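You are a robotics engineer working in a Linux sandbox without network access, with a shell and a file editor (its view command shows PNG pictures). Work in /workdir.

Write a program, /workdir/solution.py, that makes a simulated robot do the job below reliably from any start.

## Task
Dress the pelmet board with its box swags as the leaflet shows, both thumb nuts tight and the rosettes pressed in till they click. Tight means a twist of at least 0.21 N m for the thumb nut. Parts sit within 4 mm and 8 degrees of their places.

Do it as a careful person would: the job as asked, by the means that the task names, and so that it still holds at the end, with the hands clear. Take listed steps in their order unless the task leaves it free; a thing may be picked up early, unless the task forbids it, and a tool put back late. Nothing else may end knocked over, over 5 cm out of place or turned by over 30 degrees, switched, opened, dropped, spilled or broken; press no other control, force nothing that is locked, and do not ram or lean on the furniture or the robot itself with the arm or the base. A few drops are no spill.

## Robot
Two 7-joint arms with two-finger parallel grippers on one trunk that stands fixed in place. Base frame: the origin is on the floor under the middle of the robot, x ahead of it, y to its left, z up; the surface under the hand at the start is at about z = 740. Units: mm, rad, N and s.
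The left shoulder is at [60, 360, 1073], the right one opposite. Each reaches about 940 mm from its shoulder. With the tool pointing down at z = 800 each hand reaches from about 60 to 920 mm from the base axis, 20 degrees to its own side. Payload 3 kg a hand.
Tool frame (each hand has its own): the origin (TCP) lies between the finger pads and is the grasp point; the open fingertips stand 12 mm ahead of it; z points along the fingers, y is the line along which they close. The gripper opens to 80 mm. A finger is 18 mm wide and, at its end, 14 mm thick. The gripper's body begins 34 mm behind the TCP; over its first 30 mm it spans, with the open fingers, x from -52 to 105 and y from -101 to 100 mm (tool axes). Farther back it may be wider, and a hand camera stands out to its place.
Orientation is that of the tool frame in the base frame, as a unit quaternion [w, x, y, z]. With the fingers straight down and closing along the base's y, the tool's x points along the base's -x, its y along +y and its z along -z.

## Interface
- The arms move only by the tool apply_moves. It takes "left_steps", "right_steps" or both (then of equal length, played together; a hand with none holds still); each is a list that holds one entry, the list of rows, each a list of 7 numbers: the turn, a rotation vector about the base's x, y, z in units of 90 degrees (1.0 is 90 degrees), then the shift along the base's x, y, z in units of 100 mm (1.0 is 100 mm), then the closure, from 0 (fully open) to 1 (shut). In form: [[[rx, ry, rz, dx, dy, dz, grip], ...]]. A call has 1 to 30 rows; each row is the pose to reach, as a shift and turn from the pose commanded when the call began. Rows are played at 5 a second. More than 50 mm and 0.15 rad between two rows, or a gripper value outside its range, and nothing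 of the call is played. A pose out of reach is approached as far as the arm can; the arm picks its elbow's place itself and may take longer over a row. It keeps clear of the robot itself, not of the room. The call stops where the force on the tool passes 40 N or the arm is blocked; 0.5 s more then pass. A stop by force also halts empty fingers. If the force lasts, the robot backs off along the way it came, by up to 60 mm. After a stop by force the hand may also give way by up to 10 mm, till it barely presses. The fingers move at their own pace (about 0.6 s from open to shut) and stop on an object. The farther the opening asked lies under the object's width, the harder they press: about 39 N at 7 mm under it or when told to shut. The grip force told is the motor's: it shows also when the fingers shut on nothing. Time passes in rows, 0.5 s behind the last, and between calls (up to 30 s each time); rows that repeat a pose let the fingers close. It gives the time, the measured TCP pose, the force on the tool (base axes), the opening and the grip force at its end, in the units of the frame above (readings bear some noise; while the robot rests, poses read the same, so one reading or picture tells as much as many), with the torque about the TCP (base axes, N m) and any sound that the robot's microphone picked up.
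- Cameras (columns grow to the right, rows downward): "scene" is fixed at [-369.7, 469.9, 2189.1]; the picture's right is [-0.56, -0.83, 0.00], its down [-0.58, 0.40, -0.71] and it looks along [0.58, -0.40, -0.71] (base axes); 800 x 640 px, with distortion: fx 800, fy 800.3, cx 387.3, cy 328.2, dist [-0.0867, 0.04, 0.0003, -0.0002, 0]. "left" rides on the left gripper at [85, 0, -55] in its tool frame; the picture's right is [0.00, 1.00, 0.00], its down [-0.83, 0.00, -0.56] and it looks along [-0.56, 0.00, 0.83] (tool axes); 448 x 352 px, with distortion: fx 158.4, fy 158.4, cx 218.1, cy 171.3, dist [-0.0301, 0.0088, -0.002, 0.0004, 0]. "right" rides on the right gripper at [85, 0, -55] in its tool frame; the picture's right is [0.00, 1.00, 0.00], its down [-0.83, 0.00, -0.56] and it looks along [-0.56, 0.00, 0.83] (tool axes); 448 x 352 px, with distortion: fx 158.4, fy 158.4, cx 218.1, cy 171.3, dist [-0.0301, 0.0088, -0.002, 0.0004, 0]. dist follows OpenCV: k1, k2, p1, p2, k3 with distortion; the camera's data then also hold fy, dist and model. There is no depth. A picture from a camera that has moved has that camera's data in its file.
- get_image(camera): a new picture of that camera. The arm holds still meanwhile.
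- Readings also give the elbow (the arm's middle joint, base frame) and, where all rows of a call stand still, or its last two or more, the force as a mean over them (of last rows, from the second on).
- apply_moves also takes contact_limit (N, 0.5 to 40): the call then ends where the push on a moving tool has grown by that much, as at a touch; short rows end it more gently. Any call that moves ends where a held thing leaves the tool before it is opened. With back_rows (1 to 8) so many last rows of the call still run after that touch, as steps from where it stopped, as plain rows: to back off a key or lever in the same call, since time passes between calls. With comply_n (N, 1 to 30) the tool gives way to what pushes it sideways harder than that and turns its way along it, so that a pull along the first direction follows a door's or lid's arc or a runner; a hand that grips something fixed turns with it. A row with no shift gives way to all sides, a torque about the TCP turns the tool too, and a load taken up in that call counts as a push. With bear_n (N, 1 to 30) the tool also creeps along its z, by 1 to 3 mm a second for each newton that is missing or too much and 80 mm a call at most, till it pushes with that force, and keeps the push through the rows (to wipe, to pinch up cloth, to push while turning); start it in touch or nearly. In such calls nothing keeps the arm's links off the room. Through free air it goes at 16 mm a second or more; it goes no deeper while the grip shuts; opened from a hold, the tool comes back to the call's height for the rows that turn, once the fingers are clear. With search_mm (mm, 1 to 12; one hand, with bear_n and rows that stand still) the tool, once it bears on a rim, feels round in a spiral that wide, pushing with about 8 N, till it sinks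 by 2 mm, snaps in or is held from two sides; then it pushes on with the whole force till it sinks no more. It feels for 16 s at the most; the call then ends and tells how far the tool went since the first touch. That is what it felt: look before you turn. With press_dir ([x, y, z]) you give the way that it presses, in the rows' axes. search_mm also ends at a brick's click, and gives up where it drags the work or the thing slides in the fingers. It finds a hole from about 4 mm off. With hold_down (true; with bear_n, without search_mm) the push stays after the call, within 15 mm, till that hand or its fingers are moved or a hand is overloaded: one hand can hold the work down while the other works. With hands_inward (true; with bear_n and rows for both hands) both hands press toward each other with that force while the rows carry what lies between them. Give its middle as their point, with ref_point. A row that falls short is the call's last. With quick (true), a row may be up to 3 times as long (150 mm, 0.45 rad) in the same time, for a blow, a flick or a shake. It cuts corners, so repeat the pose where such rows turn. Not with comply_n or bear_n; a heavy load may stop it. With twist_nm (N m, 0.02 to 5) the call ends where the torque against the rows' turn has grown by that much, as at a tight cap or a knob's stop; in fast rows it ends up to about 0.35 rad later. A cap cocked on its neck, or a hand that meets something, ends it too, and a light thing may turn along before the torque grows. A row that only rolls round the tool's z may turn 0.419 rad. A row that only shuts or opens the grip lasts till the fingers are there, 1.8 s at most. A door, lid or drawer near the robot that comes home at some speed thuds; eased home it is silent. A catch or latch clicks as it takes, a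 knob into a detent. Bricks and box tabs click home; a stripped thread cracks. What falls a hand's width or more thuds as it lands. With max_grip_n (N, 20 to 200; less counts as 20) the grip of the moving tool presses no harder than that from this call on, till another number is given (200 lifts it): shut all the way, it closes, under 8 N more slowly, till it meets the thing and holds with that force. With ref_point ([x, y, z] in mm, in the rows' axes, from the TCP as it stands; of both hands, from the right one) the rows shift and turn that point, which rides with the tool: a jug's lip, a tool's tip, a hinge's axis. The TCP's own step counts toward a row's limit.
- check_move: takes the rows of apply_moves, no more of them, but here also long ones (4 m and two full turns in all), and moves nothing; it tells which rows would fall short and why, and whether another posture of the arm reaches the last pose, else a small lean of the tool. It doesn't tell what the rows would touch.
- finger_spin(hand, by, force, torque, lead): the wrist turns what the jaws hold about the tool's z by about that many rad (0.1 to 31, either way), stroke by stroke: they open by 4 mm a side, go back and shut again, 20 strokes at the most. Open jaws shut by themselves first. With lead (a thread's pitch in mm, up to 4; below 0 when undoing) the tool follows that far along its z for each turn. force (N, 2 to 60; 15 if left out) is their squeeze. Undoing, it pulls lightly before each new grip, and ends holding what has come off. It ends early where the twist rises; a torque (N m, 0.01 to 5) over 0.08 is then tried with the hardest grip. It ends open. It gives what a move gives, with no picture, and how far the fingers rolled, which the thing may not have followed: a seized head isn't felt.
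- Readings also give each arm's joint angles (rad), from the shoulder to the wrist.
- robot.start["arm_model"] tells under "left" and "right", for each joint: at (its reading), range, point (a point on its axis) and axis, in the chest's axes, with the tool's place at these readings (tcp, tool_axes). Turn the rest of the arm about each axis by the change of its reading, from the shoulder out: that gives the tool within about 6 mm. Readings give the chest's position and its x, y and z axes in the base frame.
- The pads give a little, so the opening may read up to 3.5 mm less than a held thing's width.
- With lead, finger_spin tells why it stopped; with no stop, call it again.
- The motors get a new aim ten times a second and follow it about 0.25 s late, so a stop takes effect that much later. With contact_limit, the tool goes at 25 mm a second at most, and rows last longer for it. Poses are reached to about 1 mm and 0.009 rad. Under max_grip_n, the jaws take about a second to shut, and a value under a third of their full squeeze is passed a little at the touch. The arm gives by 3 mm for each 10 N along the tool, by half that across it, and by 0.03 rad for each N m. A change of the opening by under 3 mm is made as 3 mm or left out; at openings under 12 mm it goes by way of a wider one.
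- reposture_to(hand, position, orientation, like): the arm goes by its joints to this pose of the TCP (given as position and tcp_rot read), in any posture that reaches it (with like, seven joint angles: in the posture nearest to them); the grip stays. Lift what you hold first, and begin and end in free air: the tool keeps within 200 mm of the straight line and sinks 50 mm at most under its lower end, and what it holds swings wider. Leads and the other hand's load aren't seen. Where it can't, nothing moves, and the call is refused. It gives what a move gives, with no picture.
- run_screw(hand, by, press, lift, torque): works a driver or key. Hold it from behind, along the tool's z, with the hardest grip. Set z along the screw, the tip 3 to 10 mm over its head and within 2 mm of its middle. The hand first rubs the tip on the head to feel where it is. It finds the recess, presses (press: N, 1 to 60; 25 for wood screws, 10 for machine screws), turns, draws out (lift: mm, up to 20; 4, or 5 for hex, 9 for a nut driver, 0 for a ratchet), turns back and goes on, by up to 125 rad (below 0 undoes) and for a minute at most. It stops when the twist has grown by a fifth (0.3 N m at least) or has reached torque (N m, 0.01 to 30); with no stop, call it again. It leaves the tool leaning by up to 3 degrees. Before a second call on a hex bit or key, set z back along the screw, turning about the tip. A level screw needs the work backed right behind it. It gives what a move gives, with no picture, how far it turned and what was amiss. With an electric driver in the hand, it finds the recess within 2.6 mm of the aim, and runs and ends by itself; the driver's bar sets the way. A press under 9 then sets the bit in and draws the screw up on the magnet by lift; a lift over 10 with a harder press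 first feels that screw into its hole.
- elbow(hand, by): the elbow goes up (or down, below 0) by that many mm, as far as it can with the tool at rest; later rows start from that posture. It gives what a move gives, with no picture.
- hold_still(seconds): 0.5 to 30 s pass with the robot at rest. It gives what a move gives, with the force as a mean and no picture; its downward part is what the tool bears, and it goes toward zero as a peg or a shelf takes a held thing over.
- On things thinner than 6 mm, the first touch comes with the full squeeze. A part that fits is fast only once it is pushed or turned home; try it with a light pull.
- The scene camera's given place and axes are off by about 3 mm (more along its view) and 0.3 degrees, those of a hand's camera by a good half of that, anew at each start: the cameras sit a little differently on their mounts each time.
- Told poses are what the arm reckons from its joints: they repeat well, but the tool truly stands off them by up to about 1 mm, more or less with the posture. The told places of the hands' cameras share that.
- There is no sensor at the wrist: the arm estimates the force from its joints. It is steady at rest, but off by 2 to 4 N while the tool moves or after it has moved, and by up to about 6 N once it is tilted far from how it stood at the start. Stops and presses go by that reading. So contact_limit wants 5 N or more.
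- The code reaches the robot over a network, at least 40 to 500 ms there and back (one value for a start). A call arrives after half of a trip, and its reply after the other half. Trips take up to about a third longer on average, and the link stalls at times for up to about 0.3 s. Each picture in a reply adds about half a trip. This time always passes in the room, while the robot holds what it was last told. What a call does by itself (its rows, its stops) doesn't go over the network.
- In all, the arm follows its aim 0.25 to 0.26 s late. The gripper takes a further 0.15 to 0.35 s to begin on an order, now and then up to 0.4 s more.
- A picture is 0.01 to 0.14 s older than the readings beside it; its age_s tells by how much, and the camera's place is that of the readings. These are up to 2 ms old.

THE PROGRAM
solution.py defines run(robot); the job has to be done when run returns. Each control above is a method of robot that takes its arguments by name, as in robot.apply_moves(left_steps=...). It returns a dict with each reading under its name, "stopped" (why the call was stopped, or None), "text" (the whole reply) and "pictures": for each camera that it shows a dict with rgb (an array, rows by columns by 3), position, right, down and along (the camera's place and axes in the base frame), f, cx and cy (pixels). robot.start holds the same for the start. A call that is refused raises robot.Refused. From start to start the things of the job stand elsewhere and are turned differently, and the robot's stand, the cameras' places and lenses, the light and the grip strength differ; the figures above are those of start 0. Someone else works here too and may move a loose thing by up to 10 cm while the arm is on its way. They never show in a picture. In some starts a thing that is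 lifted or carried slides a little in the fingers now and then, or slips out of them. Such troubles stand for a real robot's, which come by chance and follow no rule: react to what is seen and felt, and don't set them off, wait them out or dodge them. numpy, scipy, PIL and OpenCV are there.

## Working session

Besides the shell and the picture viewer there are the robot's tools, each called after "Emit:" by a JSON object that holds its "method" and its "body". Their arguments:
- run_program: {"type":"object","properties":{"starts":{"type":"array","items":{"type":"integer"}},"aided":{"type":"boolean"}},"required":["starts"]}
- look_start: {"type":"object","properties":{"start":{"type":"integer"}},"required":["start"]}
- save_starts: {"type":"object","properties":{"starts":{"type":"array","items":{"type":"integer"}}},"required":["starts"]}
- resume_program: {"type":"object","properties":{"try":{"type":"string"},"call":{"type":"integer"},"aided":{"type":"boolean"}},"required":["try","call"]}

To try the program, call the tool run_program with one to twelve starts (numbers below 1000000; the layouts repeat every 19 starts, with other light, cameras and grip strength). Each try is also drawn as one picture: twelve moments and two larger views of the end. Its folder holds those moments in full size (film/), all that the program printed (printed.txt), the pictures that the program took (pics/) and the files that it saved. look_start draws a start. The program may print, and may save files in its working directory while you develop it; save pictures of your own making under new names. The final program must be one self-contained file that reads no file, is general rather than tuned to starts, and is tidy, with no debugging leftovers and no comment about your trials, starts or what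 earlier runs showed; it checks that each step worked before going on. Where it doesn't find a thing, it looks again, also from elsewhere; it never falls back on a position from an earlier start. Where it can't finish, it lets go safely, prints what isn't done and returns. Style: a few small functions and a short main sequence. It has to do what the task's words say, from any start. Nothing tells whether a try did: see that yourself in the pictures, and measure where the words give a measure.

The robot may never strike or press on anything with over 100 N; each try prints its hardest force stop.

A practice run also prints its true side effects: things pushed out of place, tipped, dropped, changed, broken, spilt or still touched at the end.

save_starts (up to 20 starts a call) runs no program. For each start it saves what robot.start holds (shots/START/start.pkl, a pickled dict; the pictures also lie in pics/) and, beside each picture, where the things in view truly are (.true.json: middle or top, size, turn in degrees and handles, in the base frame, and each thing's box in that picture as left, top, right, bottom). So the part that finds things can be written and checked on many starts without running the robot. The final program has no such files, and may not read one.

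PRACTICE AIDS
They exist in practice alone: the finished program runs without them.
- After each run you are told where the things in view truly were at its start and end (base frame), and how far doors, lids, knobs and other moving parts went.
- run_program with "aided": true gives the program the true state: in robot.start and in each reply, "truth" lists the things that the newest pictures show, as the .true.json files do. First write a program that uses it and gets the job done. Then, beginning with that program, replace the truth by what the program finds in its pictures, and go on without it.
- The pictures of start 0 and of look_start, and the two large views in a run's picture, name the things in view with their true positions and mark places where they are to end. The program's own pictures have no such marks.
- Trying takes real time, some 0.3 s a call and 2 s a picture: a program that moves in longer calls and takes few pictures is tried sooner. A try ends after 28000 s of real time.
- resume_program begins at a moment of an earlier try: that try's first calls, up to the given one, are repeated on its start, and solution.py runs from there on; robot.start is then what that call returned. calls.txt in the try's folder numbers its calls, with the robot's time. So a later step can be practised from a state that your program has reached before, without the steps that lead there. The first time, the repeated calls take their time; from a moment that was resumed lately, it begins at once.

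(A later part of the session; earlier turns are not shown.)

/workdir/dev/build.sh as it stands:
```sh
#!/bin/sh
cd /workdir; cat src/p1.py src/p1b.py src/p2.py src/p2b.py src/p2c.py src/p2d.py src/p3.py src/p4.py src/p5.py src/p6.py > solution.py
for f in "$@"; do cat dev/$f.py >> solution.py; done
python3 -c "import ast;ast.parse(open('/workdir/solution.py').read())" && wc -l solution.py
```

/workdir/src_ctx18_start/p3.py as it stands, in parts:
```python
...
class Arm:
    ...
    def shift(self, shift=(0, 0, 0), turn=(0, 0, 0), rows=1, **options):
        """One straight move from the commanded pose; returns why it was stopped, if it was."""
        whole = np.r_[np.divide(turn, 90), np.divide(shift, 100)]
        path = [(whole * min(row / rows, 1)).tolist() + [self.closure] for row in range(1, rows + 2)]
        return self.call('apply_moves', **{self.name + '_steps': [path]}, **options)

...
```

```bash
cd /workdir; cat src/p2c.py src/p2d.py src/p5.py
```

```text
# ---------------------------------------------------------------- vision for parts that lie any way

RANDOM = np.random.default_rng()


def blot(canvas, pixels, value=1):
    cv2.fillConvexPoly(canvas, cv2.convexHull(np.int32(16 * pixels)), value, shift=4)


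def covered(view, solids):
    canvas = np.zeros(view.rgb.shape[:2], np.uint8)
    canvas[LAST_ROW:] = 1
    for solid in solids:
        blot(canvas, view.project(np.linspace(solid, solid[:, None], 9).reshape(-1, 3)))
    return cv2.dilate(canvas, np.ones((5, 5))) > 0


def clues(view, kind, known, screens):
    """For each pixel, from -1 to 1, whether it shows a part's colour and whether a lining.

    Known solids explain their own pixels, and screens may hide the part.
    """
    brass = tint(view.rgb, 'gold') * tint(view.rgb, 'gilt')
    coloured = np.minimum(2 * (tint(view.rgb, 'red') if kind.shape[0].colour == 'red' else brass), 1)
    cream = np.interp(view.rgb @ (0.5, 0.5, -1) / (view.rgb.sum(-1) + 0.1), (-0.005, 0.012, 0.04, 0.06), (-1, 1, 1, 0))
    lining, explained = cream / 2 - coloured, covered(view, known)
    both = np.float32([(2 * coloured - 1) * ~explained, lining * (~explained | (lining > 0))])
    return np.where(covered(view, screens) & (both < 0), both / 8, both) * ~covered(view, view.in_front)


def tally(view, clue, kind, poses):
    """For each pose of a part, the sum of the clues under it and the most that they could give.

    Nearness gains nothing, and a lining counts only beside the part's colour.
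    """
    drape = kind.body[0] if kind.cloth is None else kind.cloth
    lining = drape[drape[:, 0] > drape[:, 0].max() - 0.1]
    fronts, backs, *others = [view.project(carry(poses, solid)) for solid in (drape, lining, *kind.body[1:])]
    sums = []
    for index, eye in enumerate(inv(view.to_camera @ poses)[:, :3, 3]):
        canvas, layers = np.zeros(clue.shape[1:], np.uint8), [(pixels, 1) for pixels in (fronts, *others)]
        if kind.cloth is not None and eye[0] > lining[0, 0]:
            layers.insert(2 if eye[2] < lining[:, 2].max() else 1, (backs, 2))
        for pixels, value in layers:
            blot(canvas, pixels[index], value)
        x, y, width, height = cv2.boundingRect(canvas)
        area = np.s_[y:y + height, x:x + width]
        front, back = clue[0][area][canvas[area] == 1], clue[1][area][canvas[area] == 2]
        lined = min(back.sum(), 4 * front.clip(0).sum())
        sums.append((front.sum() + lined, abs(front).sum() + abs(back).sum()))
    away = norm(carry(view.to_camera @ poses, [middle(kind)]), axis=-1)
    return np.array(sums) * np.minimum(away / 350, 1) ** 2


def middle(kind):
    corners = np.vstack(kind.body)
    return (corners.min(0) + corners.max(0)) / 2


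def jolt(poses, centre, spread):
    """The poses, each shifted and turned at random about a point of its own."""
    steps = np.tile(np.eye(4), (len(poses), 1, 1))
    size = spread * RANDOM.uniform(0.2, 1, (len(poses), 1))
    steps[:, :3, :3] = Rotation.from_rotvec(size * RANDOM.normal(size=(len(poses), 3)), degrees=True).as_matrix()
    steps[:, :3, 3] = centre - steps[:, :3, :3] @ centre + 0.7 * size * RANDOM.normal(size=(len(poses), 3))
    return poses @ steps


def turns(kind, part):
    """The pose turned step by step about the axes of each of the part's solids."""
    return np.array([part @ pose(*solid.mean(0)) @ twist((0, 0, 0, *angle * axis)) @ pose(*-solid.mean(0))
                     for solid in kind.body for axis in np.eye(3) for angle in range(0, 360, 30)])


def match(sights, kind, poses, ground=(), spread=30):
    """Improves guesses at the pose of a part that may rest on some solids. Returns the best and its fit, up to 1."""
    def score(poses, size):
        astray = (abs(clearance(kind.body, poses, ground)) - 3).clip(0) if ground else 0
        sums, most = sum(tally(view, clue, kind, poses) for view, clue in sights).T
        return sums - most * astray / (12 + size), most

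    scores = score(poses, spread)[0]
    sizes = np.r_[np.geomspace(spread, spread / 5, 14), np.geomspace(spread / 2, 1.5, 22)]
    for kept, size in zip(np.geomspace(min(len(poses), 300), 2, len(sizes)).astype(int), sizes):
        best = np.argsort(-scores)[:kept]
        trials = jolt(np.repeat(poses[best], max(400 // kept, 8), 0), middle(kind), size).reshape(kept, -1, 4, 4)
        trials[:, 0] = poses[best]
        scores = score(trials.reshape(-1, 4, 4), size)[0].reshape(kept, -1)
        poses, scores = trials[np.arange(kept), scores.argmax(1)], scores.max(1)
    best = poses[scores.argmax()]
    return best, scores.max() / (score(best[None], 0)[1][0] + 100)


def recheck(kind, part, sights):
    """The pose of a part that may have slid a little on the table; the last sight is from close by."""
    def posed(steps):
        return centre @ np.array([twist(step * (6, 6, 1, 2, 2, 6)) for step in steps]) @ inv(centre) @ part

    step, centre = np.zeros(6), pose(*carry(part, middle(kind))[0])
    weights = [1 / (tally(view, clue, kind, part[None])[0, 1] + 100) / len(sights) for view, clue in sights]
    for size in np.geomspace(1.5, 0.1, 10):
        steps = np.r_[[step], step + size * RANDOM.normal(size=(80, 6))]
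        fits = weights @ np.array([tally(view, clue, kind, posed(steps))[:, 0] for view, clue in sights])
        step = steps[(fits - 0.008 * np.square(steps).sum(1)).argmax()]
    (view, clue), found = sights[-1], posed([step])
    if tally(view, clue * [[[1]], [[0]]], kind, found)[0, 0] < -tally(view, clue, kind, found)[0, 1] / 2:
        raise Trouble(f'the {kind.name} is not where it was')
    return found[0]


def guesses(sights, kind, spots, count=32000):
    """Poses of a part, many of them flat on the table, with some point of it on a spot that shows its colour well."""
    votes = sum(map_coordinates(cv2.dilate(clue[0], np.ones((3, 3))), view.project(spots).T[::-1], order=0)
                for view, clue in sights)
    spots = spots[np.argsort(-votes)[np.geomspace(8, 300, count).astype(int) - 8]]
    ups = RANDOM.normal(size=(count, 3))
    ups[::2] = -RANDOM.choice(ConvexHull(np.vstack(kind.body)).equations[:, :3], count // 2)
    aheads = np.cross(ups, RANDOM.normal(size=(count, 3)))
    axes = np.stack([aheads, np.cross(ups, aheads), ups], 1)
    poses = np.tile(np.eye(4), (count, 1, 1))
    poses[:, :3, :3] = axes / norm(axes, axis=2, keepdims=True)
    points = np.vstack([np.linspace(solid.mean(0), solid, 4, endpoint=False).reshape(-1, 3) for solid in kind.body])
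    poses[:, :3, 3] = spots - carry(poses, RANDOM.choice(points, count)[:, None])[:, 0]
    over_table = carry(poses, np.vstack(kind.body))[..., 2].min(1) - LEDGE_Z - TABLE_Z
    return poses[np.argsort(np.maximum(over_table, -4 * over_table) * RANDOM.uniform(size=count))[:count // 4]]


# ---------------------------------------------------------------- grips and collisions

def fingers(opening):
    finger = FINGER + np.multiply.outer(opening / 2, (0, 1, 0))[..., None, :]
    return [finger, finger * (1, -1, 1)]


def hand(width):
    """The solids that a hand sweeps as it comes in to grip something that wide."""
    solids = fingers(np.minimum(width + PLAY, 80)) + PALM
    return [np.concatenate([solid, solid - (0, 0, WAY_IN)], -2) for solid in solids]


def facings(solid):
    normals = ConvexHull(solid.reshape(-1, *solid.shape[-2:])[0]).equations[:, :3]
    return np.unique((normals * np.sign(normals @ (1, 2.3, 4.7))[:, None]).round(3), axis=0)


def clearance(solids, poses, obstacles):
    """For each pose of the solids, how far they keep from the obstacles (up to 15 mm; below 0 where they overlap)."""
    least = np.full(len(poses), 15.0)
    for solid in solids:
        corners, own = carry(poses, solid), facings(solid) @ poses[:, :3, :3].swapaxes(1, 2)
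        for obstacle in obstacles:
            apart = np.maximum(corners.min(1) - obstacle.max(0), obstacle.min(0) - corners.max(1)).max(1)
            near = np.flatnonzero((apart < least) & (least > -10))
            if len(near):
                other = np.tile(facings(obstacle), (len(near), 1, 1))
                crossed = np.cross(own[near, :, None], other[:, None]).reshape(len(near), -1, 3)
                ways = np.concatenate([own[near], other, crossed + 1e-6], 1).swapaxes(1, 2)
                ways /= norm(ways, axis=1, keepdims=True)
                a, b = corners[near] @ ways, obstacle @ ways
                least[near] = np.minimum(least[near], np.maximum(a.min(1) - b.max(1), b.min(1) - a.max(1)).max(1))
    return least


def filling(solid):
    """Points throughout a solid."""
    cells = solid.min(0) + box(*[np.arange(1, length, 2) for length in np.ptp(solid, axis=0)])
    planes = ConvexHull(solid).equations
    return cells[(cells @ planes[:, :3].T + planes[:, 3]).max(1) < 0]


def pinches(solid):
    """Tool poses, widths and firmness of the grips across a solid along one of its axes, from all sides."""
    low, size, cells = solid.min(0), np.ptp(solid, axis=0), filling(solid)
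    for axis in range(3):
        across = np.arange(3) != axis
        for spot in low + size * box(*[(np.arange(count) + 0.5) / count for count in across * (size // 42) * 2 + 1]):
            aside = abs(cells - spot)[:, across].max(1)
            if aside.min() > 1.5:
                continue
            pinched = cells[aside < 8]
            extent = np.ptp(pinched, axis=0) + 2
            width, taper = extent[axis], np.ptp(cells[aside < 16, axis]) + 2 - extent[axis]
            spot[axis] = pinched[:, axis].min() + width / 2 - 1
            depths = (0, 9) if 8 * len(pinched) > 0.88 * extent.prod() else [0]
            if width < 68 and taper < 9 and extent[across].max() > 13:
                for side, angle, shallow in product(SIDES, range(0, 360, 15), depths):
                    tool = framed(spot, np.roll(np.diag([side, side, 1]), axis - 1, 1)) @ pose(pitch=angle)
                    yield tool @ pose(z=-shallow), width, taper < 5 and not shallow


def square_grips(kind):
    """The pinches that take a part without running into it. The rosette's faces are too thin or too soft."""
    grips = []
    for roll, solid in product(range(0, 90, 15), kind.body):
        if not roll or solid is ROSETTE.body[1] or solid is SWAG_DRAPE:
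            slant = twist((0, 0, 0, roll, 0, 0))
            grips += [(slant @ tool, width, firm) for tool, width, firm in pinches(carry(inv(slant), solid))
                      if not (roll or kind is ROSETTE) or abs(tool[0, 1]) < 0.5 and width > 13]
    tools, widths, firm = map(np.array, zip(*grips))
    free = clearance(hand(widths), tools, kind.body) > 3
    return tools[free], widths[free], firm[free]


def loose_grips(kind, part, obstacles):
    """Tool poses and widths, the best first, that have any bit of a part between the pads and touch nothing else."""
    cells = RANDOM.choice(np.vstack([filling(solid) for solid in kind.body]), 500)
    tools = np.tile(np.eye(4), (15000, 1, 1))
    tools[:, :3, :3], tools[:, :3, 3] = Rotation.random(len(tools)).as_matrix(), RANDOM.choice(cells, len(tools))
    for spread in (14, 12, 10, 8, 7, 6, 5, 4, 3, 2, 0):
        tools = tools[(part @ tools)[:, 2, 2] < -0.6]
        x, y, z = carry(inv(tools), cells).T
        between = (abs(x) < 9) & (z < 10) & (z > -30)
        low, high = np.where(between, y, 40).min(0), np.where(between, y, -40).max(0)
        tools[:, :3, 3] += tools[:, :3, 1] * (low + high)[:, None] / 2
        widths = (high - low + 4).clip(0)
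        room = np.minimum(clearance(hand(widths), part @ tools, obstacles), clearance(hand(widths), tools, kind.body))
        askew, leaning = np.arccos(abs(tools[:, :3, 1]).max(1).clip(0, 1)), (part @ tools)[:, 2, 2]
        best = np.argsort((4 - room).clip(0) ** 2 + 8 * askew + 12 * leaning - 2 * np.log(between.sum(0) + 1e-30))[:200]
        if not spread:
            return [(tools[i], widths[i]) for i in best[:60:5] if room[i] > 1 and widths[i] > 4]
        tools = np.r_[tools[best], jolt(np.repeat(tools[best], 6, 0), np.zeros(3), spread)]


# ---------------------------------------------------------------- fallen parts

SWING_Z = SAFE_Z + 150    # parts are turned over at this height
OPEN_X = -140             # midway between the drapes and the table's edge
EDGE_X = -180             # nothing is drawn nearer to that edge
WAYS_OUT = box((0, -25, -50, -80, -120), (0, -45, 45, -100, 100, -160, 160), (3, 22))


def sight(view, kind, parts, racks=()):
    """A view with its clues to a part, given the other parts and the racks that are known."""
    return view, clues(view, kind, bodies(parts), racks)


def close_stands(bench, spot, obstacles):
    """Places for a look at a spot from the front and from either side, as low as the hand can safely go."""
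    heights = np.arange(130, -130, -20)
    for aside in (0, -120, 120):
        way_down = bench.board @ [pose(min(spot[0], -120), spot[1] + aside, z) for z in heights]
        free = (clearance(hand(80), way_down @ DOWN, obstacles) > 14) & (heights > spot[2] + 50)
        yield way_down[max(np.cumprod(free).sum() - 2, 0)]


def find_fallen(bench, kind, side):
    """Looks along the whole bench for a part that may lie any way. Returns its pose, the sights and all other parts."""
    views, parts = [], [*bench.placed, (LEAFLET, bench.board)]
    taken = [kind.name] + [other.name for other, _ in parts]
    for y in (400, 110, -110, -400):
        views.append(bench.look_out(-130 if abs(y) < 250 else -100, y))
        stored = (STRIP, NUT) if abs(y) < 250 else (SWAG, BELL, TAILS[np.sign(y)], ROSETTE)
        parts += [(other, T) for other in stored if other.name not in taken or side * y < -250 or other is ROSETTE
                  for T in bench.spot(other, views[-1], y)]
    sights = [sight(view, kind, parts, bench.racks) for view in views]
    spots = carry(bench.board, box(range(-240, 120, 10), range(-620, 620, 10), np.arange(TABLE_Z, 50, 10)))
    part, _ = match(sights, kind, guesses(sights, kind, spots), bench.obstacles(parts))
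    for stand in close_stands(bench, bench.local(part @ pose(*middle(kind))), bench.obstacles([*parts, (kind, part)])):
        with suppress(Trouble):
            sights.append(sight(bench.look_from(stand), kind, parts, bench.racks))
    part, quality = match(sights, kind, np.r_[turns(kind, part), guesses(sights, kind, spots)], bench.obstacles(parts))
    if quality < 0.22:
        raise Trouble(f'the {kind.name} is not to be found on the bench')
    return part, sights, parts


def way_in(part, route, grip):
    """Where the tool goes, from high up to just before the grip."""
    return [route[2] @ grip.tool] + [T @ grip.tool @ pose(z=-WAY_IN) for T in (route[1], part)]


def way_out(bench, kind, part, grip, obstacles, margin, wish=(0, 0, 10)):
    """A route that draws a part out of its corner, much as wished, and then lifts it clear of everything; or None."""
    tool, to_edge = part @ grip.tool, min(EDGE_X - bench.local(part @ pose(*middle(kind)))[0], 0)
    if not grip.arm.reaches(tool @ pose(z=-WAY_IN), tool):
        return None
    outs = sorted(WAYS_OUT[WAYS_OUT[:, 0] >= to_edge], key=lambda out: norm(out - wish)) @ bench.board[:3, :3].T
    outs, backs = np.repeat(outs, 2, 0), np.outer([-20, -8] * len(outs), tool[:3, 2])
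    ways = np.tile(part, (len(outs), 18, 1, 1))
    ways[..., :3, 3] += backs[:, None] + outs[:, None] * np.minimum(np.arange(18) / 7, 1)[:, None]
    ways[:, 8:, 2, 3] += np.arange(20, 250, 25)
    room = clearance(kind.body, ways.reshape(-1, 4, 4), obstacles).reshape(len(ways), -1)
    for way in ways[(room.min(1) > -5) & (room[:, 8:].min(1) > 10)]:
        if clearance(hand(grip.width), way @ grip.tool, obstacles).min() > margin:
            route = [way[0], way[7], raised(way[7], SWING_Z - (way[7] @ grip.tool)[2, 3])]
            if grip.arm.reaches(*way_in(part, route, grip), tool):
                return route


def meeting(*grips):
    """A pose of the part at which both arms reach their grips, coming down from either side; or None."""
    right, left = [grip.tool for grip in sorted(grips, key=lambda grip: grip.arm.side)]
    half = np.arccos(np.clip(left[:3, 2] @ right[:3, 2], -1, 1)) / 2
    ways = [(0, -side * np.sin(half), -np.cos(half)) for side in SIDES] + [(0, 0, 0.01)]
    for pitch in (-20, -45, 5) if half > 0.4 else ():
        turn = Rotation.align_vectors(ways, [left[:3, 2], right[:3, 2], right[:3, 0] + 0.9 * left[:3, 0]])[0]
        between = pose(610, 0, SWING_Z, pitch=pitch) @ framed((0, 0, 0), turn.as_matrix().T)
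        place = between @ pose(*-(left + right)[:3, 3] / 2)
        if all(grip.arm.reaches(place @ grip.tool @ pose(z=-130), place @ grip.tool) for grip in grips):
            return place


def plan(bench, kind, part, goals, obstacles):
    """Grips that lead to one of the goal grips, by turns of either arm, and the way out for the first of them."""
    def room(beside):
        return clearance(hand(widths), tools, [carry(beside.tool, solid) for solid in hand(beside.width)])

    def best(arm, merits, count):
        return [Grip(arm, tools[i], widths[i]) for i in np.argsort(-merits)[:count] if merits[i] > 0]

    def chains(margin):
        for goal in goals:
            if clearance(hand(goal.width), (part @ goal.tool)[None], obstacles) > margin:
                yield [goal]
        picks = (free > margin) * (upright > 0.3) * (free.clip(None, 10) + 10 * upright + 6 * firm)
        for goal in goals:
            beside = (picks + room(goal)) * (picks * (room(goal) - 6) > 0)
            yield from ([pick, goal] for pick in best(bench.other(goal.arm), beside, 12))
        for goal in goals:
            for pick in best(goal.arm, picks, 12):
                between = (np.minimum(room(goal), room(pick)) - 6) * firm * (widths + 20)
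                yield from ([pick, grip, goal] for grip in best(bench.other(goal.arm), between, 6))

    tools, widths, firm = square_grips(kind)
    free, upright = clearance(hand(widths), part @ tools, obstacles), -(part @ tools)[:, 2, 2]
    for margin in (4, 1):
        for chain in chains(margin):
            pick = chain[0]
            if pick.arm.reaches(part @ pick.tool) and all(meeting(*pair) is not None for pair in pairwise(chain)):
                if route := way_out(bench, kind, part, pick, obstacles, margin):
                    return chain, route
    x, y, _ = bench.local(part @ pose(*middle(kind)))
    into_the_open = OPEN_X - x, (y.clip(-150, 150) if abs(y) < 420 else np.sign(y) * 540) - y, 10
    nearer_first = sorted(bench.arms, key=lambda arm: norm(part[:3, 3] - arm.shoulder))
    for (tool, width), arm in product(loose_grips(kind, part, obstacles), nearer_first):
        if route := way_out(bench, kind, part, Grip(arm, tool, width, True), obstacles, 1, into_the_open):
            return [Grip(arm, tool, width, True)], route
    raise Trouble(f'the {kind.name} lies out of reach')


def refit(view, kind, part, pivot):
    """The pose of a part that may have swung in the fingers, or the given one if the view does not show that."""
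    swung = np.array([pivot @ pose(pitch=angle) @ inv(pivot) @ part for angle in RANDOM.normal(0, (0, 15) * 30)])
    fits = [fit(view, kind.shape, seed, SHAKY) for seed in [part, *jolt(swung, kind.shape[0].points.mean(0), 9)]]
    best = max(fits, key=lambda found: found.shares.sum() - norm(gap(part, found.pose)[1]) / 50)
    best = fit(view, kind.shape, best.pose, SHAKY)
    return best.pose if is_a(kind, view, best) else part


def hand_over(load, grip):
    """Passes a part to the other hand."""
    place, giver = meeting(load.grip, grip), load.arm
    load.swing(place)
    grip.arm.open()
    grip.arm.swing(place @ grip.tool @ pose(z=-130))
    try:
        grip.arm.move(place @ grip.tool @ pose(z=-WAY_IN), stride=15, contact_limit=15)
        if grip.tool[2, 2] < -0.8:
            place = refit(grip.arm.look(), load.squeezed(), place, giver.tool)
        grip.arm.creep(place @ grip.tool @ pose(z=-WAY_IN))
        taken = Load(load.kind, place, grip)
        taken.origin = None
        load.release()
    finally:
        idle = grip.arm if giver.load else giver
        idle.open()
        idle.move(idle.tool @ pose(z=-130), stride=15)
        idle.park()
    return taken


def retrieve(bench, kind, goals, place):
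    """Takes up a fallen part, passes it from hand to hand till a goal grip has it, and brings it to a place."""
    part, sights, parts = find_fallen(bench, kind, np.sign(round(bench.local(place)[1])))
    over = at_height(place @ pose(-90), SWING_Z)
    easy = [goal for goal in goals if goal.arm.reaches(over @ goal.tool, place @ goal.tool)]
    (pick, *further), route = plan(bench, kind, part, easy or [bench.choose(goals, place)], bench.obstacles(parts))
    arm = pick.arm
    bench.other(arm).park()
    arm.open()
    arm.rise()
    way = way_in(part, route, pick)
    arm.swing(way[0])
    try:
        for goal in way[1:]:
            arm.move(goal, stride=15, contact_limit=15)
        sights = sights[-2:] + [sight(arm.look(), kind, parts, bench.racks)]
        load = Load(kind, recheck(kind, part, sights), pick)
    except Trouble:
        for goal in reversed(way):
            arm.move(goal, stride=15)
        raise
    load.carry(*route[:2], contact_limit=20)
    if pick.loose and kind is not ROSETTE:
        load.let_go()
        raise Trouble(f'the {kind.name} had to be drawn out of a corner')
    load.carry(route[2], contact_limit=20)
    if pick.loose:
        load.lay_aside(bench.board)
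        raise Trouble(f'the {kind.name} had to be lifted out of a corner')
    for grip in further:
        load = hand_over(load, grip)
    load.swing(over)
    load.carry(place)
    return load
```

```bash
cd /workdir; dev/build.sh; grep -n "pickle\|open(.*'w\|truth\|_log" solution.py | head; awk 'length>120' solution.py | wc -l; md5sum solution.py; cp solution.py dev/final_086.py
```

```text
1568 solution.py
0
069954e9bd5c7ea5669da7de78f63ced  solution.py
```

Emit:
{"method": "run_program", "body": {"starts": [284,286,287,288,289,290,291,292,293,294,295,300]}}

```text
start 284: the program ran to its end; ended at 1175 s after 390 calls; force stops 0; side effects: none; picture: runs/086_start284/film.png
truly, at the start (base frame, mm): sample swag middle [587.0, 235.0, 815.0], turned -90.0 degrees; sample swag middle [587.0, -535.0, 815.0], turned -90.0 degrees; pleated tail middle [733.0, 160.0, 832.0], turned -90.0 degrees; pleated tail middle [733.0, -460.0, 832.0], turned -90.0 degrees; fabric bell middle [732.0, 260.0, 858.0], turned -90.0 degrees; cover strip middle [656.0, -150.0, 756.0], turned -88.0 degrees; thumb nut middle [566.0, -109.0, 747.0], turned -114.0 degrees; gold rosette middle [760.0, -554.0, 814.0], turned -90.0 degrees; thumb nut middle [546.0, -185.0, 747.0], turned -79.0 degrees; gold rosette middle [760.0, -626.0, 814.0], turned -90.0 degrees
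truly, at the end (base frame, mm): sample swag middle [727.0, -36.0, 870.0], turned -90.0 degrees; sample swag middle [727.0, -265.0, 870.0], turned -90.0 degrees; pleated tail middle [723.0, 52.0, 852.0], turned -91.0 degrees; pleated tail middle [724.0, -353.0, 852.0], turned -90.0 degrees; fabric bell middle [722.0, -150.0, 877.0], turned -90.0 degrees; cover strip middle [751.0, -150.0, 943.0], turned -90.0 degrees; thumb nut middle [764.0, -260.0, 956.0], turned -127.0 degrees; gold rosette middle [715.0, -352.0, 943.0], turned -90.0 degrees; thumb nut middle [764.0, -40.0, 956.0], turned -88.0 degrees; gold rosette middle [715.0, 52.0, 943.0], turned -90.0 degrees

start 286: the program ran to its end; ended at 1479 s after 659 calls; force stops 0; side effects: none; picture: runs/086_start286/film.png
truly, at the start (base frame, mm): sample swag middle [587.0, 235.0, 815.0], turned -90.0 degrees; sample swag middle [587.0, -535.0, 815.0], turned -90.0 degrees; pleated tail middle [733.0, 160.0, 832.0], turned -90.0 degrees; pleated tail middle [733.0, -460.0, 832.0], turned -90.0 degrees; fabric bell middle [732.0, 260.0, 858.0], turned -90.0 degrees; cover strip middle [665.0, -131.0, 756.0], turned -95.0 degrees; thumb nut middle [560.0, -51.0, 747.0], turned -120.0 degrees; gold rosette middle [760.0, -554.0, 814.0], turned -90.0 degrees; thumb nut middle [583.0, -154.0, 747.0], turned -87.0 degrees; gold rosette middle [760.0, -626.0, 814.0], turned -90.0 degrees
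truly, at the end (base frame, mm): sample swag middle [727.0, -36.0, 870.0], turned -90.0 degrees; sample swag middle [727.0, -265.0, 870.0], turned -90.0 degrees; pleated tail middle [725.0, 52.0, 851.0], turned -90.0 degrees; pleated tail middle [724.0, -352.0, 851.0], turned -90.0 degrees; fabric bell middle [723.0, -150.0, 877.0], turned -90.0 degrees; cover strip middle [601.0, -136.0, 756.0], turned -90.0 degrees; thumb nut middle [543.0, 27.0, 747.0], turned -104.0 degrees; gold rosette middle [760.0, -554.0, 814.0], turned -90.0 degrees; thumb nut middle [542.0, -299.0, 747.0], turned -82.0 degrees; gold rosette middle [760.0, -626.0, 814.0], turned -90.0 degrees
stopped in row 6 (left hand): the held thing left the tool; 7 more tries
stopped in row 5 (left hand): the held thing left the tool; 7 more tries
stopped in row 4 (right hand): the held thing left the tool; 7 more tries
the cover strip is no longer as it was gripped; 6 more tries
the cover strip is no longer as it was gripped; 5 more tries
the cover strip is no longer as it was gripped; 4 more tries
the cover strip is no longer as it was gripped; 3 more tries
the cover strip is no longer as it was gripped; 2 more tries
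the cover strip is no longer as it was gripped; 1 more tries
the cover strip is no longer as it was gripped; 0 more tries
Gave up: the cover strip is no longer as it was gripped. Not done: the cover strip, the right thumb nut, tightening it, the left thumb nut, tightening it, the left rosette, pressing it in, the right rosette, pressing it in

start 287: the program ran to its end; ended at 1034 s after 347 calls; force stops 0; side effects: none; picture: runs/086_start287/film.png
truly, at the start (base frame, mm): sample swag middle [587.0, 235.0, 815.0], turned -90.0 degrees; sample swag middle [587.0, -535.0, 815.0], turned -90.0 degrees; pleated tail middle [733.0, 160.0, 832.0], turned -90.0 degrees; pleated tail middle [733.0, -460.0, 832.0], turned -90.0 degrees; fabric bell middle [732.0, 260.0, 858.0], turned -90.0 degrees; cover strip middle [650.0, -171.0, 756.0], turned -90.0 degrees; thumb nut middle [586.0, -142.0, 747.0], turned -96.0 degrees; gold rosette middle [760.0, -554.0, 814.0], turned -90.0 degrees; thumb nut middle [573.0, -209.0, 747.0], turned -102.0 degrees; gold rosette middle [760.0, -626.0, 814.0], turned -90.0 degrees
truly, at the end (base frame, mm): sample swag middle [727.0, -36.0, 870.0], turned -90.0 degrees; sample swag middle [727.0, -265.0, 870.0], turned -90.0 degrees; pleated tail middle [724.0, 52.0, 852.0], turned -90.0 degrees; pleated tail middle [723.0, -353.0, 852.0], turned -90.0 degrees; fabric bell middle [722.0, -151.0, 878.0], turned -90.0 degrees; cover strip middle [751.0, -150.0, 943.0], turned -90.0 degrees; thumb nut middle [764.0, -40.0, 956.0], turned -112.0 degrees; gold rosette middle [715.0, -352.0, 943.0], turned -90.0 degrees; thumb nut middle [764.0, -260.0, 956.0], turned -106.0 degrees; gold rosette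 middle [715.0, 52.0, 943.0], turned -90.0 degrees

start 288: the program ran to its end; ended at 1432 s after 507 calls; force stops 0; side effects: none; picture: runs/086_start288/film.png
truly, at the start (base frame, mm): sample swag middle [587.0, 235.0, 815.0], turned -90.0 degrees; sample swag middle [587.0, -535.0, 815.0], turned -90.0 degrees; pleated tail middle [733.0, 160.0, 832.0], turned -90.0 degrees; pleated tail middle [733.0, -460.0, 832.0], turned -90.0 degrees; fabric bell middle [732.0, 260.0, 858.0], turned -90.0 degrees; cover strip middle [657.0, -126.0, 756.0], turned -90.0 degrees; thumb nut middle [576.0, -159.0, 747.0], turned -100.0 degrees; gold rosette middle [761.0, -554.0, 814.0], turned -90.0 degrees; thumb nut middle [569.0, -102.0, 747.0], turned -119.0 degrees; gold rosette middle [761.0, -626.0, 814.0], turned -90.0 degrees
truly, at the end (base frame, mm): sample swag middle [727.0, -37.0, 870.0], turned -90.0 degrees; sample swag middle [727.0, -264.0, 870.0], turned -90.0 degrees; pleated tail middle [724.0, 52.0, 851.0], turned -90.0 degrees; pleated tail middle [723.0, -352.0, 852.0], turned -91.0 degrees; fabric bell middle [722.0, -149.0, 877.0], turned -90.0 degrees; cover strip middle [752.0, -151.0, 943.0], turned -90.0 degrees; thumb nut middle [764.0, -40.0, 956.0], turned -75.0 degrees; gold rosette middle [715.0, -353.0, 943.0], turned -90.0 degrees; thumb nut middle [764.0, -260.0, 956.0], turned -120.0 degrees; gold rosette middle [716.0, 51.0, 943.0], turned -90.0 degrees
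the thumb nut is not where it was; 7 more tries
stopped in row 2 (left hand): the held thing left the tool; 7 more tries
stopped in row 7 (right hand): the held thing left the tool; 7 more tries
stopped in row 8 (right hand): the held thing left the tool; 6 more tries

start 289: the program ran to its end; ended at 1061 s after 401 calls; force stops 0; side effects: none; picture: runs/086_start289/film.png
truly, at the start (base frame, mm): sample swag middle [587.0, 235.0, 815.0], turned -90.0 degrees; sample swag middle [587.0, -535.0, 815.0], turned -90.0 degrees; pleated tail middle [733.0, 160.0, 832.0], turned -90.0 degrees; pleated tail middle [733.0, -460.0, 832.0], turned -90.0 degrees; fabric bell middle [732.0, 260.0, 858.0], turned -90.0 degrees; cover strip middle [667.0, -142.0, 756.0], turned -99.0 degrees; thumb nut middle [555.0, -64.0, 747.0], turned -103.0 degrees; gold rosette middle [761.0, -554.0, 814.0], turned -90.0 degrees; thumb nut middle [551.0, -140.0, 747.0], turned -95.0 degrees; gold rosette middle [761.0, -626.0, 814.0], turned -90.0 degrees
truly, at the end (base frame, mm): sample swag middle [726.0, -36.0, 870.0], turned -90.0 degrees; sample swag middle [726.0, -264.0, 870.0], turned -90.0 degrees; pleated tail middle [724.0, 52.0, 852.0], turned -90.0 degrees; pleated tail middle [723.0, -352.0, 852.0], turned -90.0 degrees; fabric bell middle [722.0, -151.0, 877.0], turned -89.0 degrees; cover strip middle [751.0, -150.0, 943.0], turned -90.0 degrees; thumb nut middle [764.0, -40.0, 956.0], turned -120.0 degrees; gold rosette middle [714.0, -352.0, 943.0], turned -90.0 degrees; thumb nut middle [764.0, -260.0, 956.0], turned -99.0 degrees; gold rosette middle [715.0, 52.0, 943.0], turned -90.0 degrees
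the thumb nut is not where it was; 7 more tries

start 290: the program ran to its end; ended at 1125 s after 392 calls; force stops 0; side effects: none; picture: runs/086_start290/film.png
truly, at the start (base frame, mm): sample swag middle [587.0, 235.0, 815.0], turned -90.0 degrees; sample swag middle [587.0, -535.0, 815.0], turned -90.0 degrees; pleated tail middle [733.0, 160.0, 832.0], turned -90.0 degrees; pleated tail middle [733.0, -460.0, 832.0], turned -90.0 degrees; fabric bell middle [732.0, 260.0, 858.0], turned -90.0 degrees; cover strip middle [641.0, -157.0, 756.0], turned -87.0 degrees; thumb nut middle [552.0, -100.0, 747.0], turned -100.0 degrees; gold rosette middle [760.0, -554.0, 814.0], turned -90.0 degrees; thumb nut middle [552.0, -173.0, 747.0], turned -115.0 degrees; gold rosette middle [760.0, -626.0, 814.0], turned -90.0 degrees
truly, at the end (base frame, mm): sample swag middle [727.0, -35.0, 870.0], turned -90.0 degrees; sample swag middle [727.0, -265.0, 870.0], turned -90.0 degrees; pleated tail middle [724.0, 52.0, 852.0], turned -90.0 degrees; pleated tail middle [724.0, -353.0, 852.0], turned -90.0 degrees; fabric bell middle [721.0, -150.0, 877.0], turned -91.0 degrees; cover strip middle [752.0, -150.0, 943.0], turned -90.0 degrees; thumb nut middle [764.0, -40.0, 956.0], turned -110.0 degrees; gold rosette middle [715.0, -352.0, 943.0], turned -90.0 degrees; thumb nut middle [764.0, -260.0, 956.0], turned -126.0 degrees; gold rosette middle [715.0, 52.0, 943.0], turned -90.0 degrees
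the thumb nut is not where it was; 7 more tries

start 291: the program ran to its end; ended at 1028 s after 366 calls; force stops 0; side effects: none; picture: runs/086_start291/film.png
truly, at the start (base frame, mm): sample swag middle [587.0, 235.0, 815.0], turned -90.0 degrees; sample swag middle [587.0, -535.0, 815.0], turned -90.0 degrees; pleated tail middle [733.0, 160.0, 832.0], turned -90.0 degrees; pleated tail middle [733.0, -460.0, 832.0], turned -90.0 degrees; fabric bell middle [732.0, 260.0, 858.0], turned -90.0 degrees; cover strip middle [679.0, -151.0, 756.0], turned -88.0 degrees; thumb nut middle [558.0, -123.0, 747.0], turned -122.0 degrees; gold rosette middle [760.0, -554.0, 814.0], turned -90.0 degrees; thumb nut middle [561.0, -233.0, 747.0], turned -81.0 degrees; gold rosette middle [760.0, -626.0, 814.0], turned -90.0 degrees
truly, at the end (base frame, mm): sample swag middle [726.0, -36.0, 870.0], turned -90.0 degrees; sample swag middle [727.0, -264.0, 870.0], turned -90.0 degrees; pleated tail middle [724.0, 52.0, 851.0], turned -90.0 degrees; pleated tail middle [723.0, -352.0, 852.0], turned -90.0 degrees; fabric bell middle [722.0, -151.0, 878.0], turned -90.0 degrees; cover strip middle [751.0, -150.0, 943.0], turned -90.0 degrees; thumb nut middle [764.0, -40.0, 956.0], turned -118.0 degrees; gold rosette middle [715.0, -352.0, 943.0], turned -90.0 degrees; thumb nut middle [764.0, -260.0, 956.0], turned -89.0 degrees; gold rosette middle [714.0, 52.0, 943.0], turned -89.0 degrees

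start 292: the program ran to its end; ended at 1346 s after 465 calls; force stops 0; side effects: none; picture: runs/086_start292/film.png
truly, at the start (base frame, mm): sample swag middle [587.0, 235.0, 815.0], turned -90.0 degrees; sample swag middle [587.0, -535.0, 815.0], turned -90.0 degrees; pleated tail middle [733.0, 160.0, 832.0], turned -90.0 degrees; pleated tail middle [733.0, -460.0, 832.0], turned -90.0 degrees; fabric bell middle [732.0, 260.0, 858.0], turned -90.0 degrees; cover strip middle [650.0, -135.0, 756.0], turned -86.0 degrees; thumb nut middle [554.0, -52.0, 747.0], turned -74.0 degrees; gold rosette middle [760.0, -554.0, 814.0], turned -90.0 degrees; thumb nut middle [550.0, -140.0, 747.0], turned -80.0 degrees; gold rosette middle [760.0, -626.0, 814.0], turned -90.0 degrees
truly, at the end (base frame, mm): sample swag middle [727.0, -36.0, 870.0], turned -90.0 degrees; sample swag middle [726.0, -265.0, 870.0], turned -90.0 degrees; pleated tail middle [723.0, 52.0, 852.0], turned -90.0 degrees; pleated tail middle [723.0, -353.0, 852.0], turned -90.0 degrees; fabric bell middle [722.0, -150.0, 877.0], turned -90.0 degrees; cover strip middle [751.0, -150.0, 943.0], turned -90.0 degrees; thumb nut middle [764.0, -260.0, 956.0], turned -79.0 degrees; gold rosette middle [715.0, -352.0, 943.0], turned -90.0 degrees; thumb nut middle [764.0, -40.0, 956.0], turned -75.0 degrees; gold rosette middle [715.0, 52.0, 943.0], turned -90.0 degrees
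the thumb nut is not where it was; 7 more tries
stopped in row 5 (right hand): the held thing left the tool; 7 more tries
stopped in row 3 (right hand): the held thing left the tool; 7 more tries

start 293: the program ran to its end; ended at 997 s after 370 calls; force stops 0; side effects: none; picture: runs/086_start293/film.png
truly, at the start (base frame, mm): sample swag middle [587.0, 235.0, 815.0], turned -90.0 degrees; sample swag middle [587.0, -535.0, 815.0], turned -90.0 degrees; pleated tail middle [733.0, 160.0, 832.0], turned -90.0 degrees; pleated tail middle [733.0, -460.0, 832.0], turned -90.0 degrees; fabric bell middle [732.0, 260.0, 858.0], turned -90.0 degrees; cover strip middle [645.0, -171.0, 756.0], turned -91.0 degrees; thumb nut middle [560.0, -121.0, 747.0], turned -105.0 degrees; gold rosette middle [760.0, -554.0, 814.0], turned -90.0 degrees; thumb nut middle [556.0, -189.0, 747.0], turned -74.0 degrees; gold rosette middle [760.0, -626.0, 814.0], turned -90.0 degrees
truly, at the end (base frame, mm): sample swag middle [727.0, -36.0, 870.0], turned -90.0 degrees; sample swag middle [727.0, -265.0, 870.0], turned -90.0 degrees; pleated tail middle [724.0, 52.0, 851.0], turned -90.0 degrees; pleated tail middle [724.0, -352.0, 852.0], turned -90.0 degrees; fabric bell middle [721.0, -151.0, 878.0], turned -89.0 degrees; cover strip middle [751.0, -150.0, 943.0], turned -90.0 degrees; thumb nut middle [764.0, -260.0, 956.0], turned -123.0 degrees; gold rosette middle [715.0, -352.0, 943.0], turned -90.0 degrees; thumb nut middle [764.0, -40.0, 956.0], turned -80.0 degrees; gold rosette middle [715.0, 52.0, 943.0], turned -90.0 degrees
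the thumb nut is not where it was; 7 more tries

start 294: the program ran to its end; ended at 1019 s after 367 calls; force stops 0; side effects: none; picture: runs/086_start294/film.png
truly, at the start (base frame, mm): sample swag middle [587.0, 235.0, 815.0], turned -90.0 degrees; sample swag middle [587.0, -535.0, 815.0], turned -90.0 degrees; pleated tail middle [733.0, 160.0, 832.0], turned -90.0 degrees; pleated tail middle [733.0, -460.0, 832.0], turned -90.0 degrees; fabric bell middle [732.0, 260.0, 858.0], turned -90.0 degrees; cover strip middle [684.0, -147.0, 756.0], turned -89.0 degrees; thumb nut middle [598.0, -89.0, 747.0], turned -63.0 degrees; gold rosette middle [760.0, -554.0, 814.0], turned -90.0 degrees; thumb nut middle [617.0, -241.0, 747.0], turned -79.0 degrees; gold rosette middle [760.0, -626.0, 814.0], turned -90.0 degrees
truly, at the end (base frame, mm): sample swag middle [727.0, -36.0, 870.0], turned -90.0 degrees; sample swag middle [727.0, -264.0, 870.0], turned -90.0 degrees; pleated tail middle [723.0, 52.0, 852.0], turned -90.0 degrees; pleated tail middle [724.0, -352.0, 852.0], turned -90.0 degrees; fabric bell middle [721.0, -151.0, 877.0], turned -90.0 degrees; cover strip middle [751.0, -150.0, 943.0], turned -90.0 degrees; thumb nut middle [764.0, -40.0, 956.0], turned -81.0 degrees; gold rosette middle [714.0, -352.0, 943.0], turned -90.0 degrees; thumb nut middle [764.0, -260.0, 956.0], turned -89.0 degrees; gold rosette middle [715.0, 52.0, 943.0], turned -90.0 degrees

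start 295: the program ran to its end; ended at 1033 s after 380 calls; force stops 0; side effects: none; picture: runs/086_start295/film.png
truly, at the start (base frame, mm): sample swag middle [587.0, 235.0, 815.0], turned -90.0 degrees; sample swag middle [587.0, -535.0, 815.0], turned -90.0 degrees; pleated tail middle [733.0, 160.0, 832.0], turned -90.0 degrees; pleated tail middle [733.0, -460.0, 832.0], turned -90.0 degrees; fabric bell middle [732.0, 260.0, 858.0], turned -90.0 degrees; cover strip middle [641.0, -142.0, 756.0], turned -89.0 degrees; thumb nut middle [546.0, -117.0, 747.0], turned -81.0 degrees; gold rosette middle [761.0, -554.0, 814.0], turned -90.0 degrees; thumb nut middle [577.0, -243.0, 747.0], turned -85.0 degrees; gold rosette middle [761.0, -626.0, 814.0], turned -90.0 degrees
truly, at the end (base frame, mm): sample swag middle [727.0, -35.0, 870.0], turned -90.0 degrees; sample swag middle [726.0, -265.0, 870.0], turned -90.0 degrees; pleated tail middle [723.0, 52.0, 852.0], turned -90.0 degrees; pleated tail middle [723.0, -353.0, 852.0], turned -90.0 degrees; fabric bell middle [722.0, -151.0, 877.0], turned -90.0 degrees; cover strip middle [751.0, -149.0, 943.0], turned -90.0 degrees; thumb nut middle [764.0, -40.0, 956.0], turned -73.0 degrees; gold rosette middle [714.0, -351.0, 943.0], turned -90.0 degrees; thumb nut middle [764.0, -260.0, 956.0], turned -82.0 degrees; gold rosette middle [716.0, 53.0, 943.0], turned -90.0 degrees
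the thumb nut is not where it was; 7 more tries

start 300: the program ran to its end; ended at 991 s after 363 calls; force stops 0; side effects: none; picture: runs/086_start300/film.png
truly, at the start (base frame, mm): sample swag middle [581.0, -249.0, 815.0], turned -135.0 degrees; sample swag middle [37.0, -793.0, 815.0], turned -135.0 degrees; pleated tail middle [632.0, -405.0, 832.0], turned -135.0 degrees; pleated tail middle [193.0, -844.0, 832.0], turned -135.0 degrees; fabric bell middle [701.0, -334.0, 858.0], turned -135.0 degrees; cover strip middle [365.0, -569.0, 756.0], turned -137.0 degrees; thumb nut middle [324.0, -480.0, 747.0], turned -151.0 degrees; gold rosette middle [146.0, -930.0, 814.0], turned -135.0 degrees; thumb nut middle [244.0, -556.0, 747.0], turned -119.0 degrees; gold rosette middle [95.0, -980.0, 814.0], turned -135.0 degrees
truly, at the end (base frame, mm): sample swag middle [488.0, -540.0, 870.0], turned -135.0 degrees; sample swag middle [327.0, -701.0, 870.0], turned -135.0 degrees; pleated tail middle [548.0, -475.0, 852.0], turned -136.0 degrees; pleated tail middle [262.0, -761.0, 852.0], turned -135.0 degrees; fabric bell middle [404.0, -617.0, 877.0], turned -135.0 degrees; cover strip middle [425.0, -637.0, 943.0], turned -135.0 degrees; thumb nut middle [512.0, -569.0, 956.0], turned -170.0 degrees; gold rosette middle [257.0, -754.0, 943.0], turned -135.0 degrees; thumb nut middle [356.0, -724.0, 956.0], turned -120.0 degrees; gold rosette middle [542.0, -468.0, 943.0], turned -135.0 degrees
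```

```bash
cd /workdir; ls runs/086_start286/pics/*.png | wc -l; ls runs/086_start286/pics/*.png | tail -30 | xargs -n1 basename | tr '\n' ' '; echo; grep -n get_image runs/086_start286/calls.txt | tail -40 | tr '\n' ';'; cat dev/t30.py
```

```text
136
542_right.png 551_right.png 553_right.png 556_right.png 565_right.png 577_right.png 579_right.png 582_right.png 591_right.png 603_right.png 605_right.png 608_right.png 616_right.png 629_right.png 631_right.png 634_right.png 642_right.png 650_right.png 652_right.png 655_right.png 665_right.png 667_right.png 670_right.png 678_right.png 690_right.png 692_right.png 694_right.png 697_right.png 700_right.png 708_right.png 
439:439 1021.3 s get_image;441:441 1023.9 s get_image;444:444 1038.0 s get_image;454:454 1053.7 s get_image;463:463 1070.1 s get_image;465:465 1072.0 s get_image;467:467 1073.9 s get_image;469:469 1076.5 s get_image;472:472 1088.8 s get_image;485:485 1113.3 s get_image;488:488 1124.4 s get_image;497:497 1139.0 s get_image;499:499 1140.9 s get_image;502:502 1155.1 s get_image;510:510 1168.9 s get_image;522:522 1192.4 s get_image;524:524 1194.2 s get_image;527:527 1208.4 s get_image;535:535 1221.5 s get_image;547:547 1245.4 s get_image;549:549 1247.2 s get_image;552:552 1261.4 s get_image;560:560 1274.9 s get_image;572:572 1298.6 s get_image;574:574 1300.4 s get_image;577:577 1314.6 s get_image;585:585 1327.8 s get_image;593:593 1343.4 s get_image;595:595 1345.3 s get_image;598:598 1356.4 s get_image;607:607 1371.0 s get_image;609:609 1372.9 s get_image;612:612 1387.0 s get_image;620:620 1400.6 s get_image;632:632 1423.4 s get_image;634:634 1425.2 s get_image;636:636 1427.1 s get_image;638:638 1429.8 s get_image;641:641 1444.0 s get_image;649:649 1457.7 s get_image;from vt import *
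r=sys.argv[1]; ims=[]
for n in map(int,sys.argv[2].split(',')):
    v=vload(r,n); im=(np.clip(v.rgb/1.7,0,1)**0.8*255).astype(np.uint8)[:300][::-1,::-1].copy(); cv2.putText(im,f'v{n}',(4,14),0,0.5,(255,255,0),1); ims.append(im)
grid(ims,min(3,len(ims)),'a')
```

View /workdir/runs/086_start286/film.png

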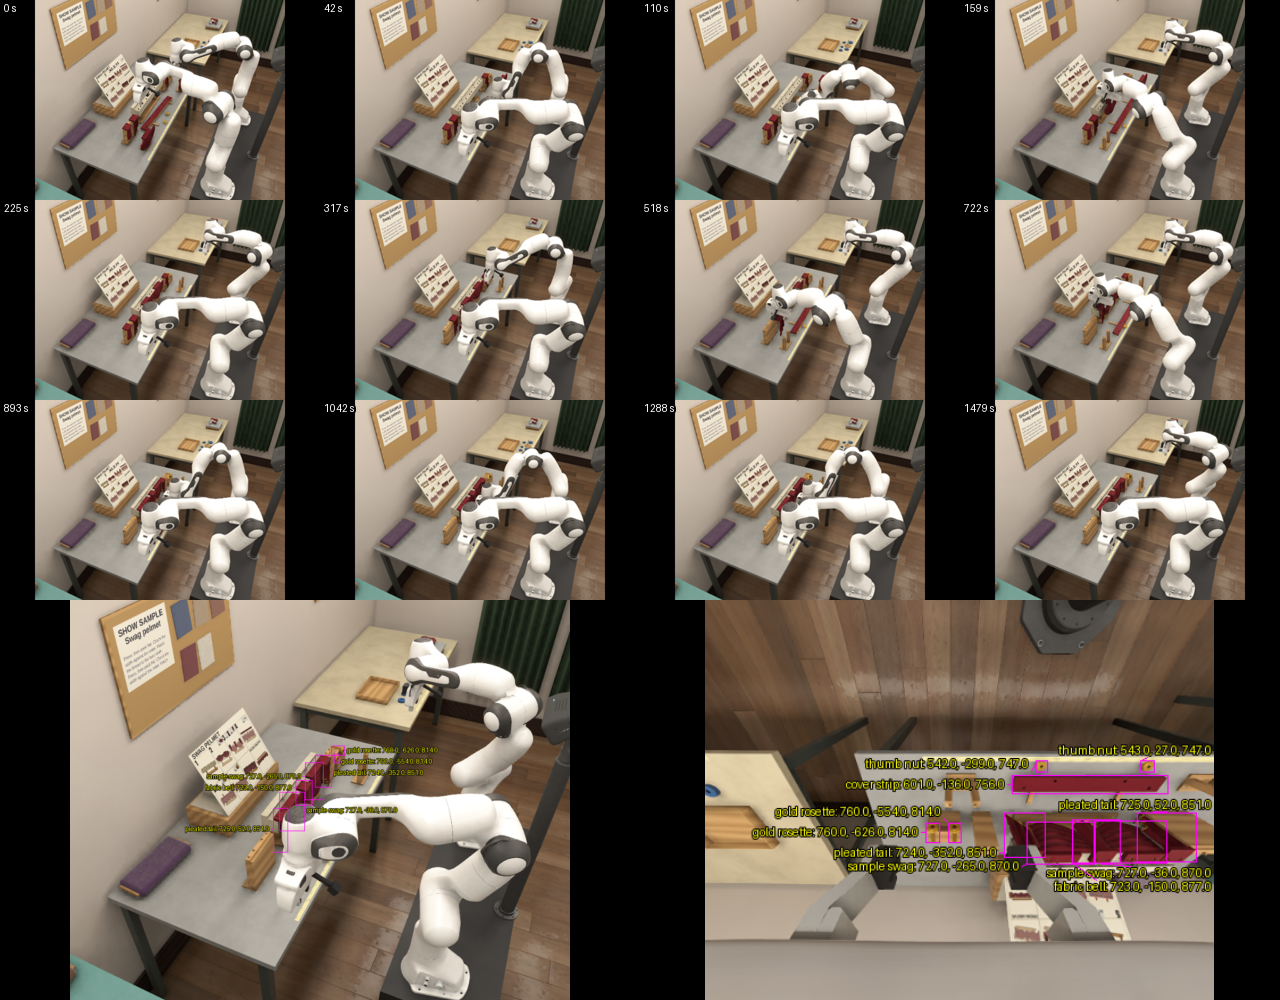

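```bash
cd /workdir; ls runs/086_start286/pics/*.png | xargs -n1 basename | sort -n | tail -42 | head -14 | tr '\n' ' '; echo; sed -n '450,512p' runs/086_start286/calls.txt | tr '\n' ';' | sed 's/apply_moves/m/g'; python3 - <<'EOF'
import cv2,numpy as np
ims=[]
for n in (565,591,616,642,678,708):
    im=cv2.imread(f'/workdir/runs/086_start286/pics/{n}_right.png')[:300].copy(); cv2.putText(im,str(n),(4,14),0,0.5,(0,255,255),1); ims.append(im)
cv2.imwrite('/workdir/view/a.png',np.vstack([np.hstack(ims[:3]),np.hstack(ims[3:])]))
EOF
```

```text
476_left.png 489_right.png 491_right.png 493_right.png 496_right.png 507_right.png 516_right.png 518_right.png 520_right.png 522_right.png 525_right.png 539_right.png 542_right.png 551_right.png 
450 1048.3 s m;451 1049.4 s m;452 1051.6 s m;453 1053.5 s m;454 1053.7 s get_image;455 1055.3 s m;456 1057.4 s m;457 1060.2 s m;458 1061.3 s m;459 1062.5 s m;460 1064.1 s m;461 1066.4 s m;462 1069.9 s m;463 1070.1 s get_image;464 1071.7 s m;465 1072.0 s get_image;466 1073.7 s m;467 1073.9 s get_image;468 1076.3 s m;469 1076.5 s get_image;470 1078.3 s m;471 1088.6 s m;472 1088.8 s get_image;473 1090.5 s m;474 1093.4 s m;475 1094.9 s m;476 1096.9 s m;477 1098.2 s m;478 1099.4 s m;479 1104.1 s m;480 1105.5 s m;481 1106.8 s m;482 1108.8 s m;483 1111.2 s m;484 1113.1 s m;485 1113.3 s get_image;486 1114.9 s m;487 1124.2 s m;488 1124.4 s get_image;489 1126.7 s m;490 1128.8 s m;491 1130.3 s m;492 1131.9 s m;493 1133.4 s m;494 1135.5 s m;495 1137.7 s m;496 1138.8 s m;497 1139.0 s get_image;498 1140.7 s m;499 1140.9 s get_image;500 1144.7 s m;501 1154.9 s m;502 1155.1 s get_image;503 1156.9 s m;504 1159.6 s m;505 1161.6 s m;506 1163.5 s m;507 1164.7 s m;508 1166.8 s m;509 1168.7 s m;510 1168.9 s get_image;511 1170.6 s m;512 1172.7 s m;
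```

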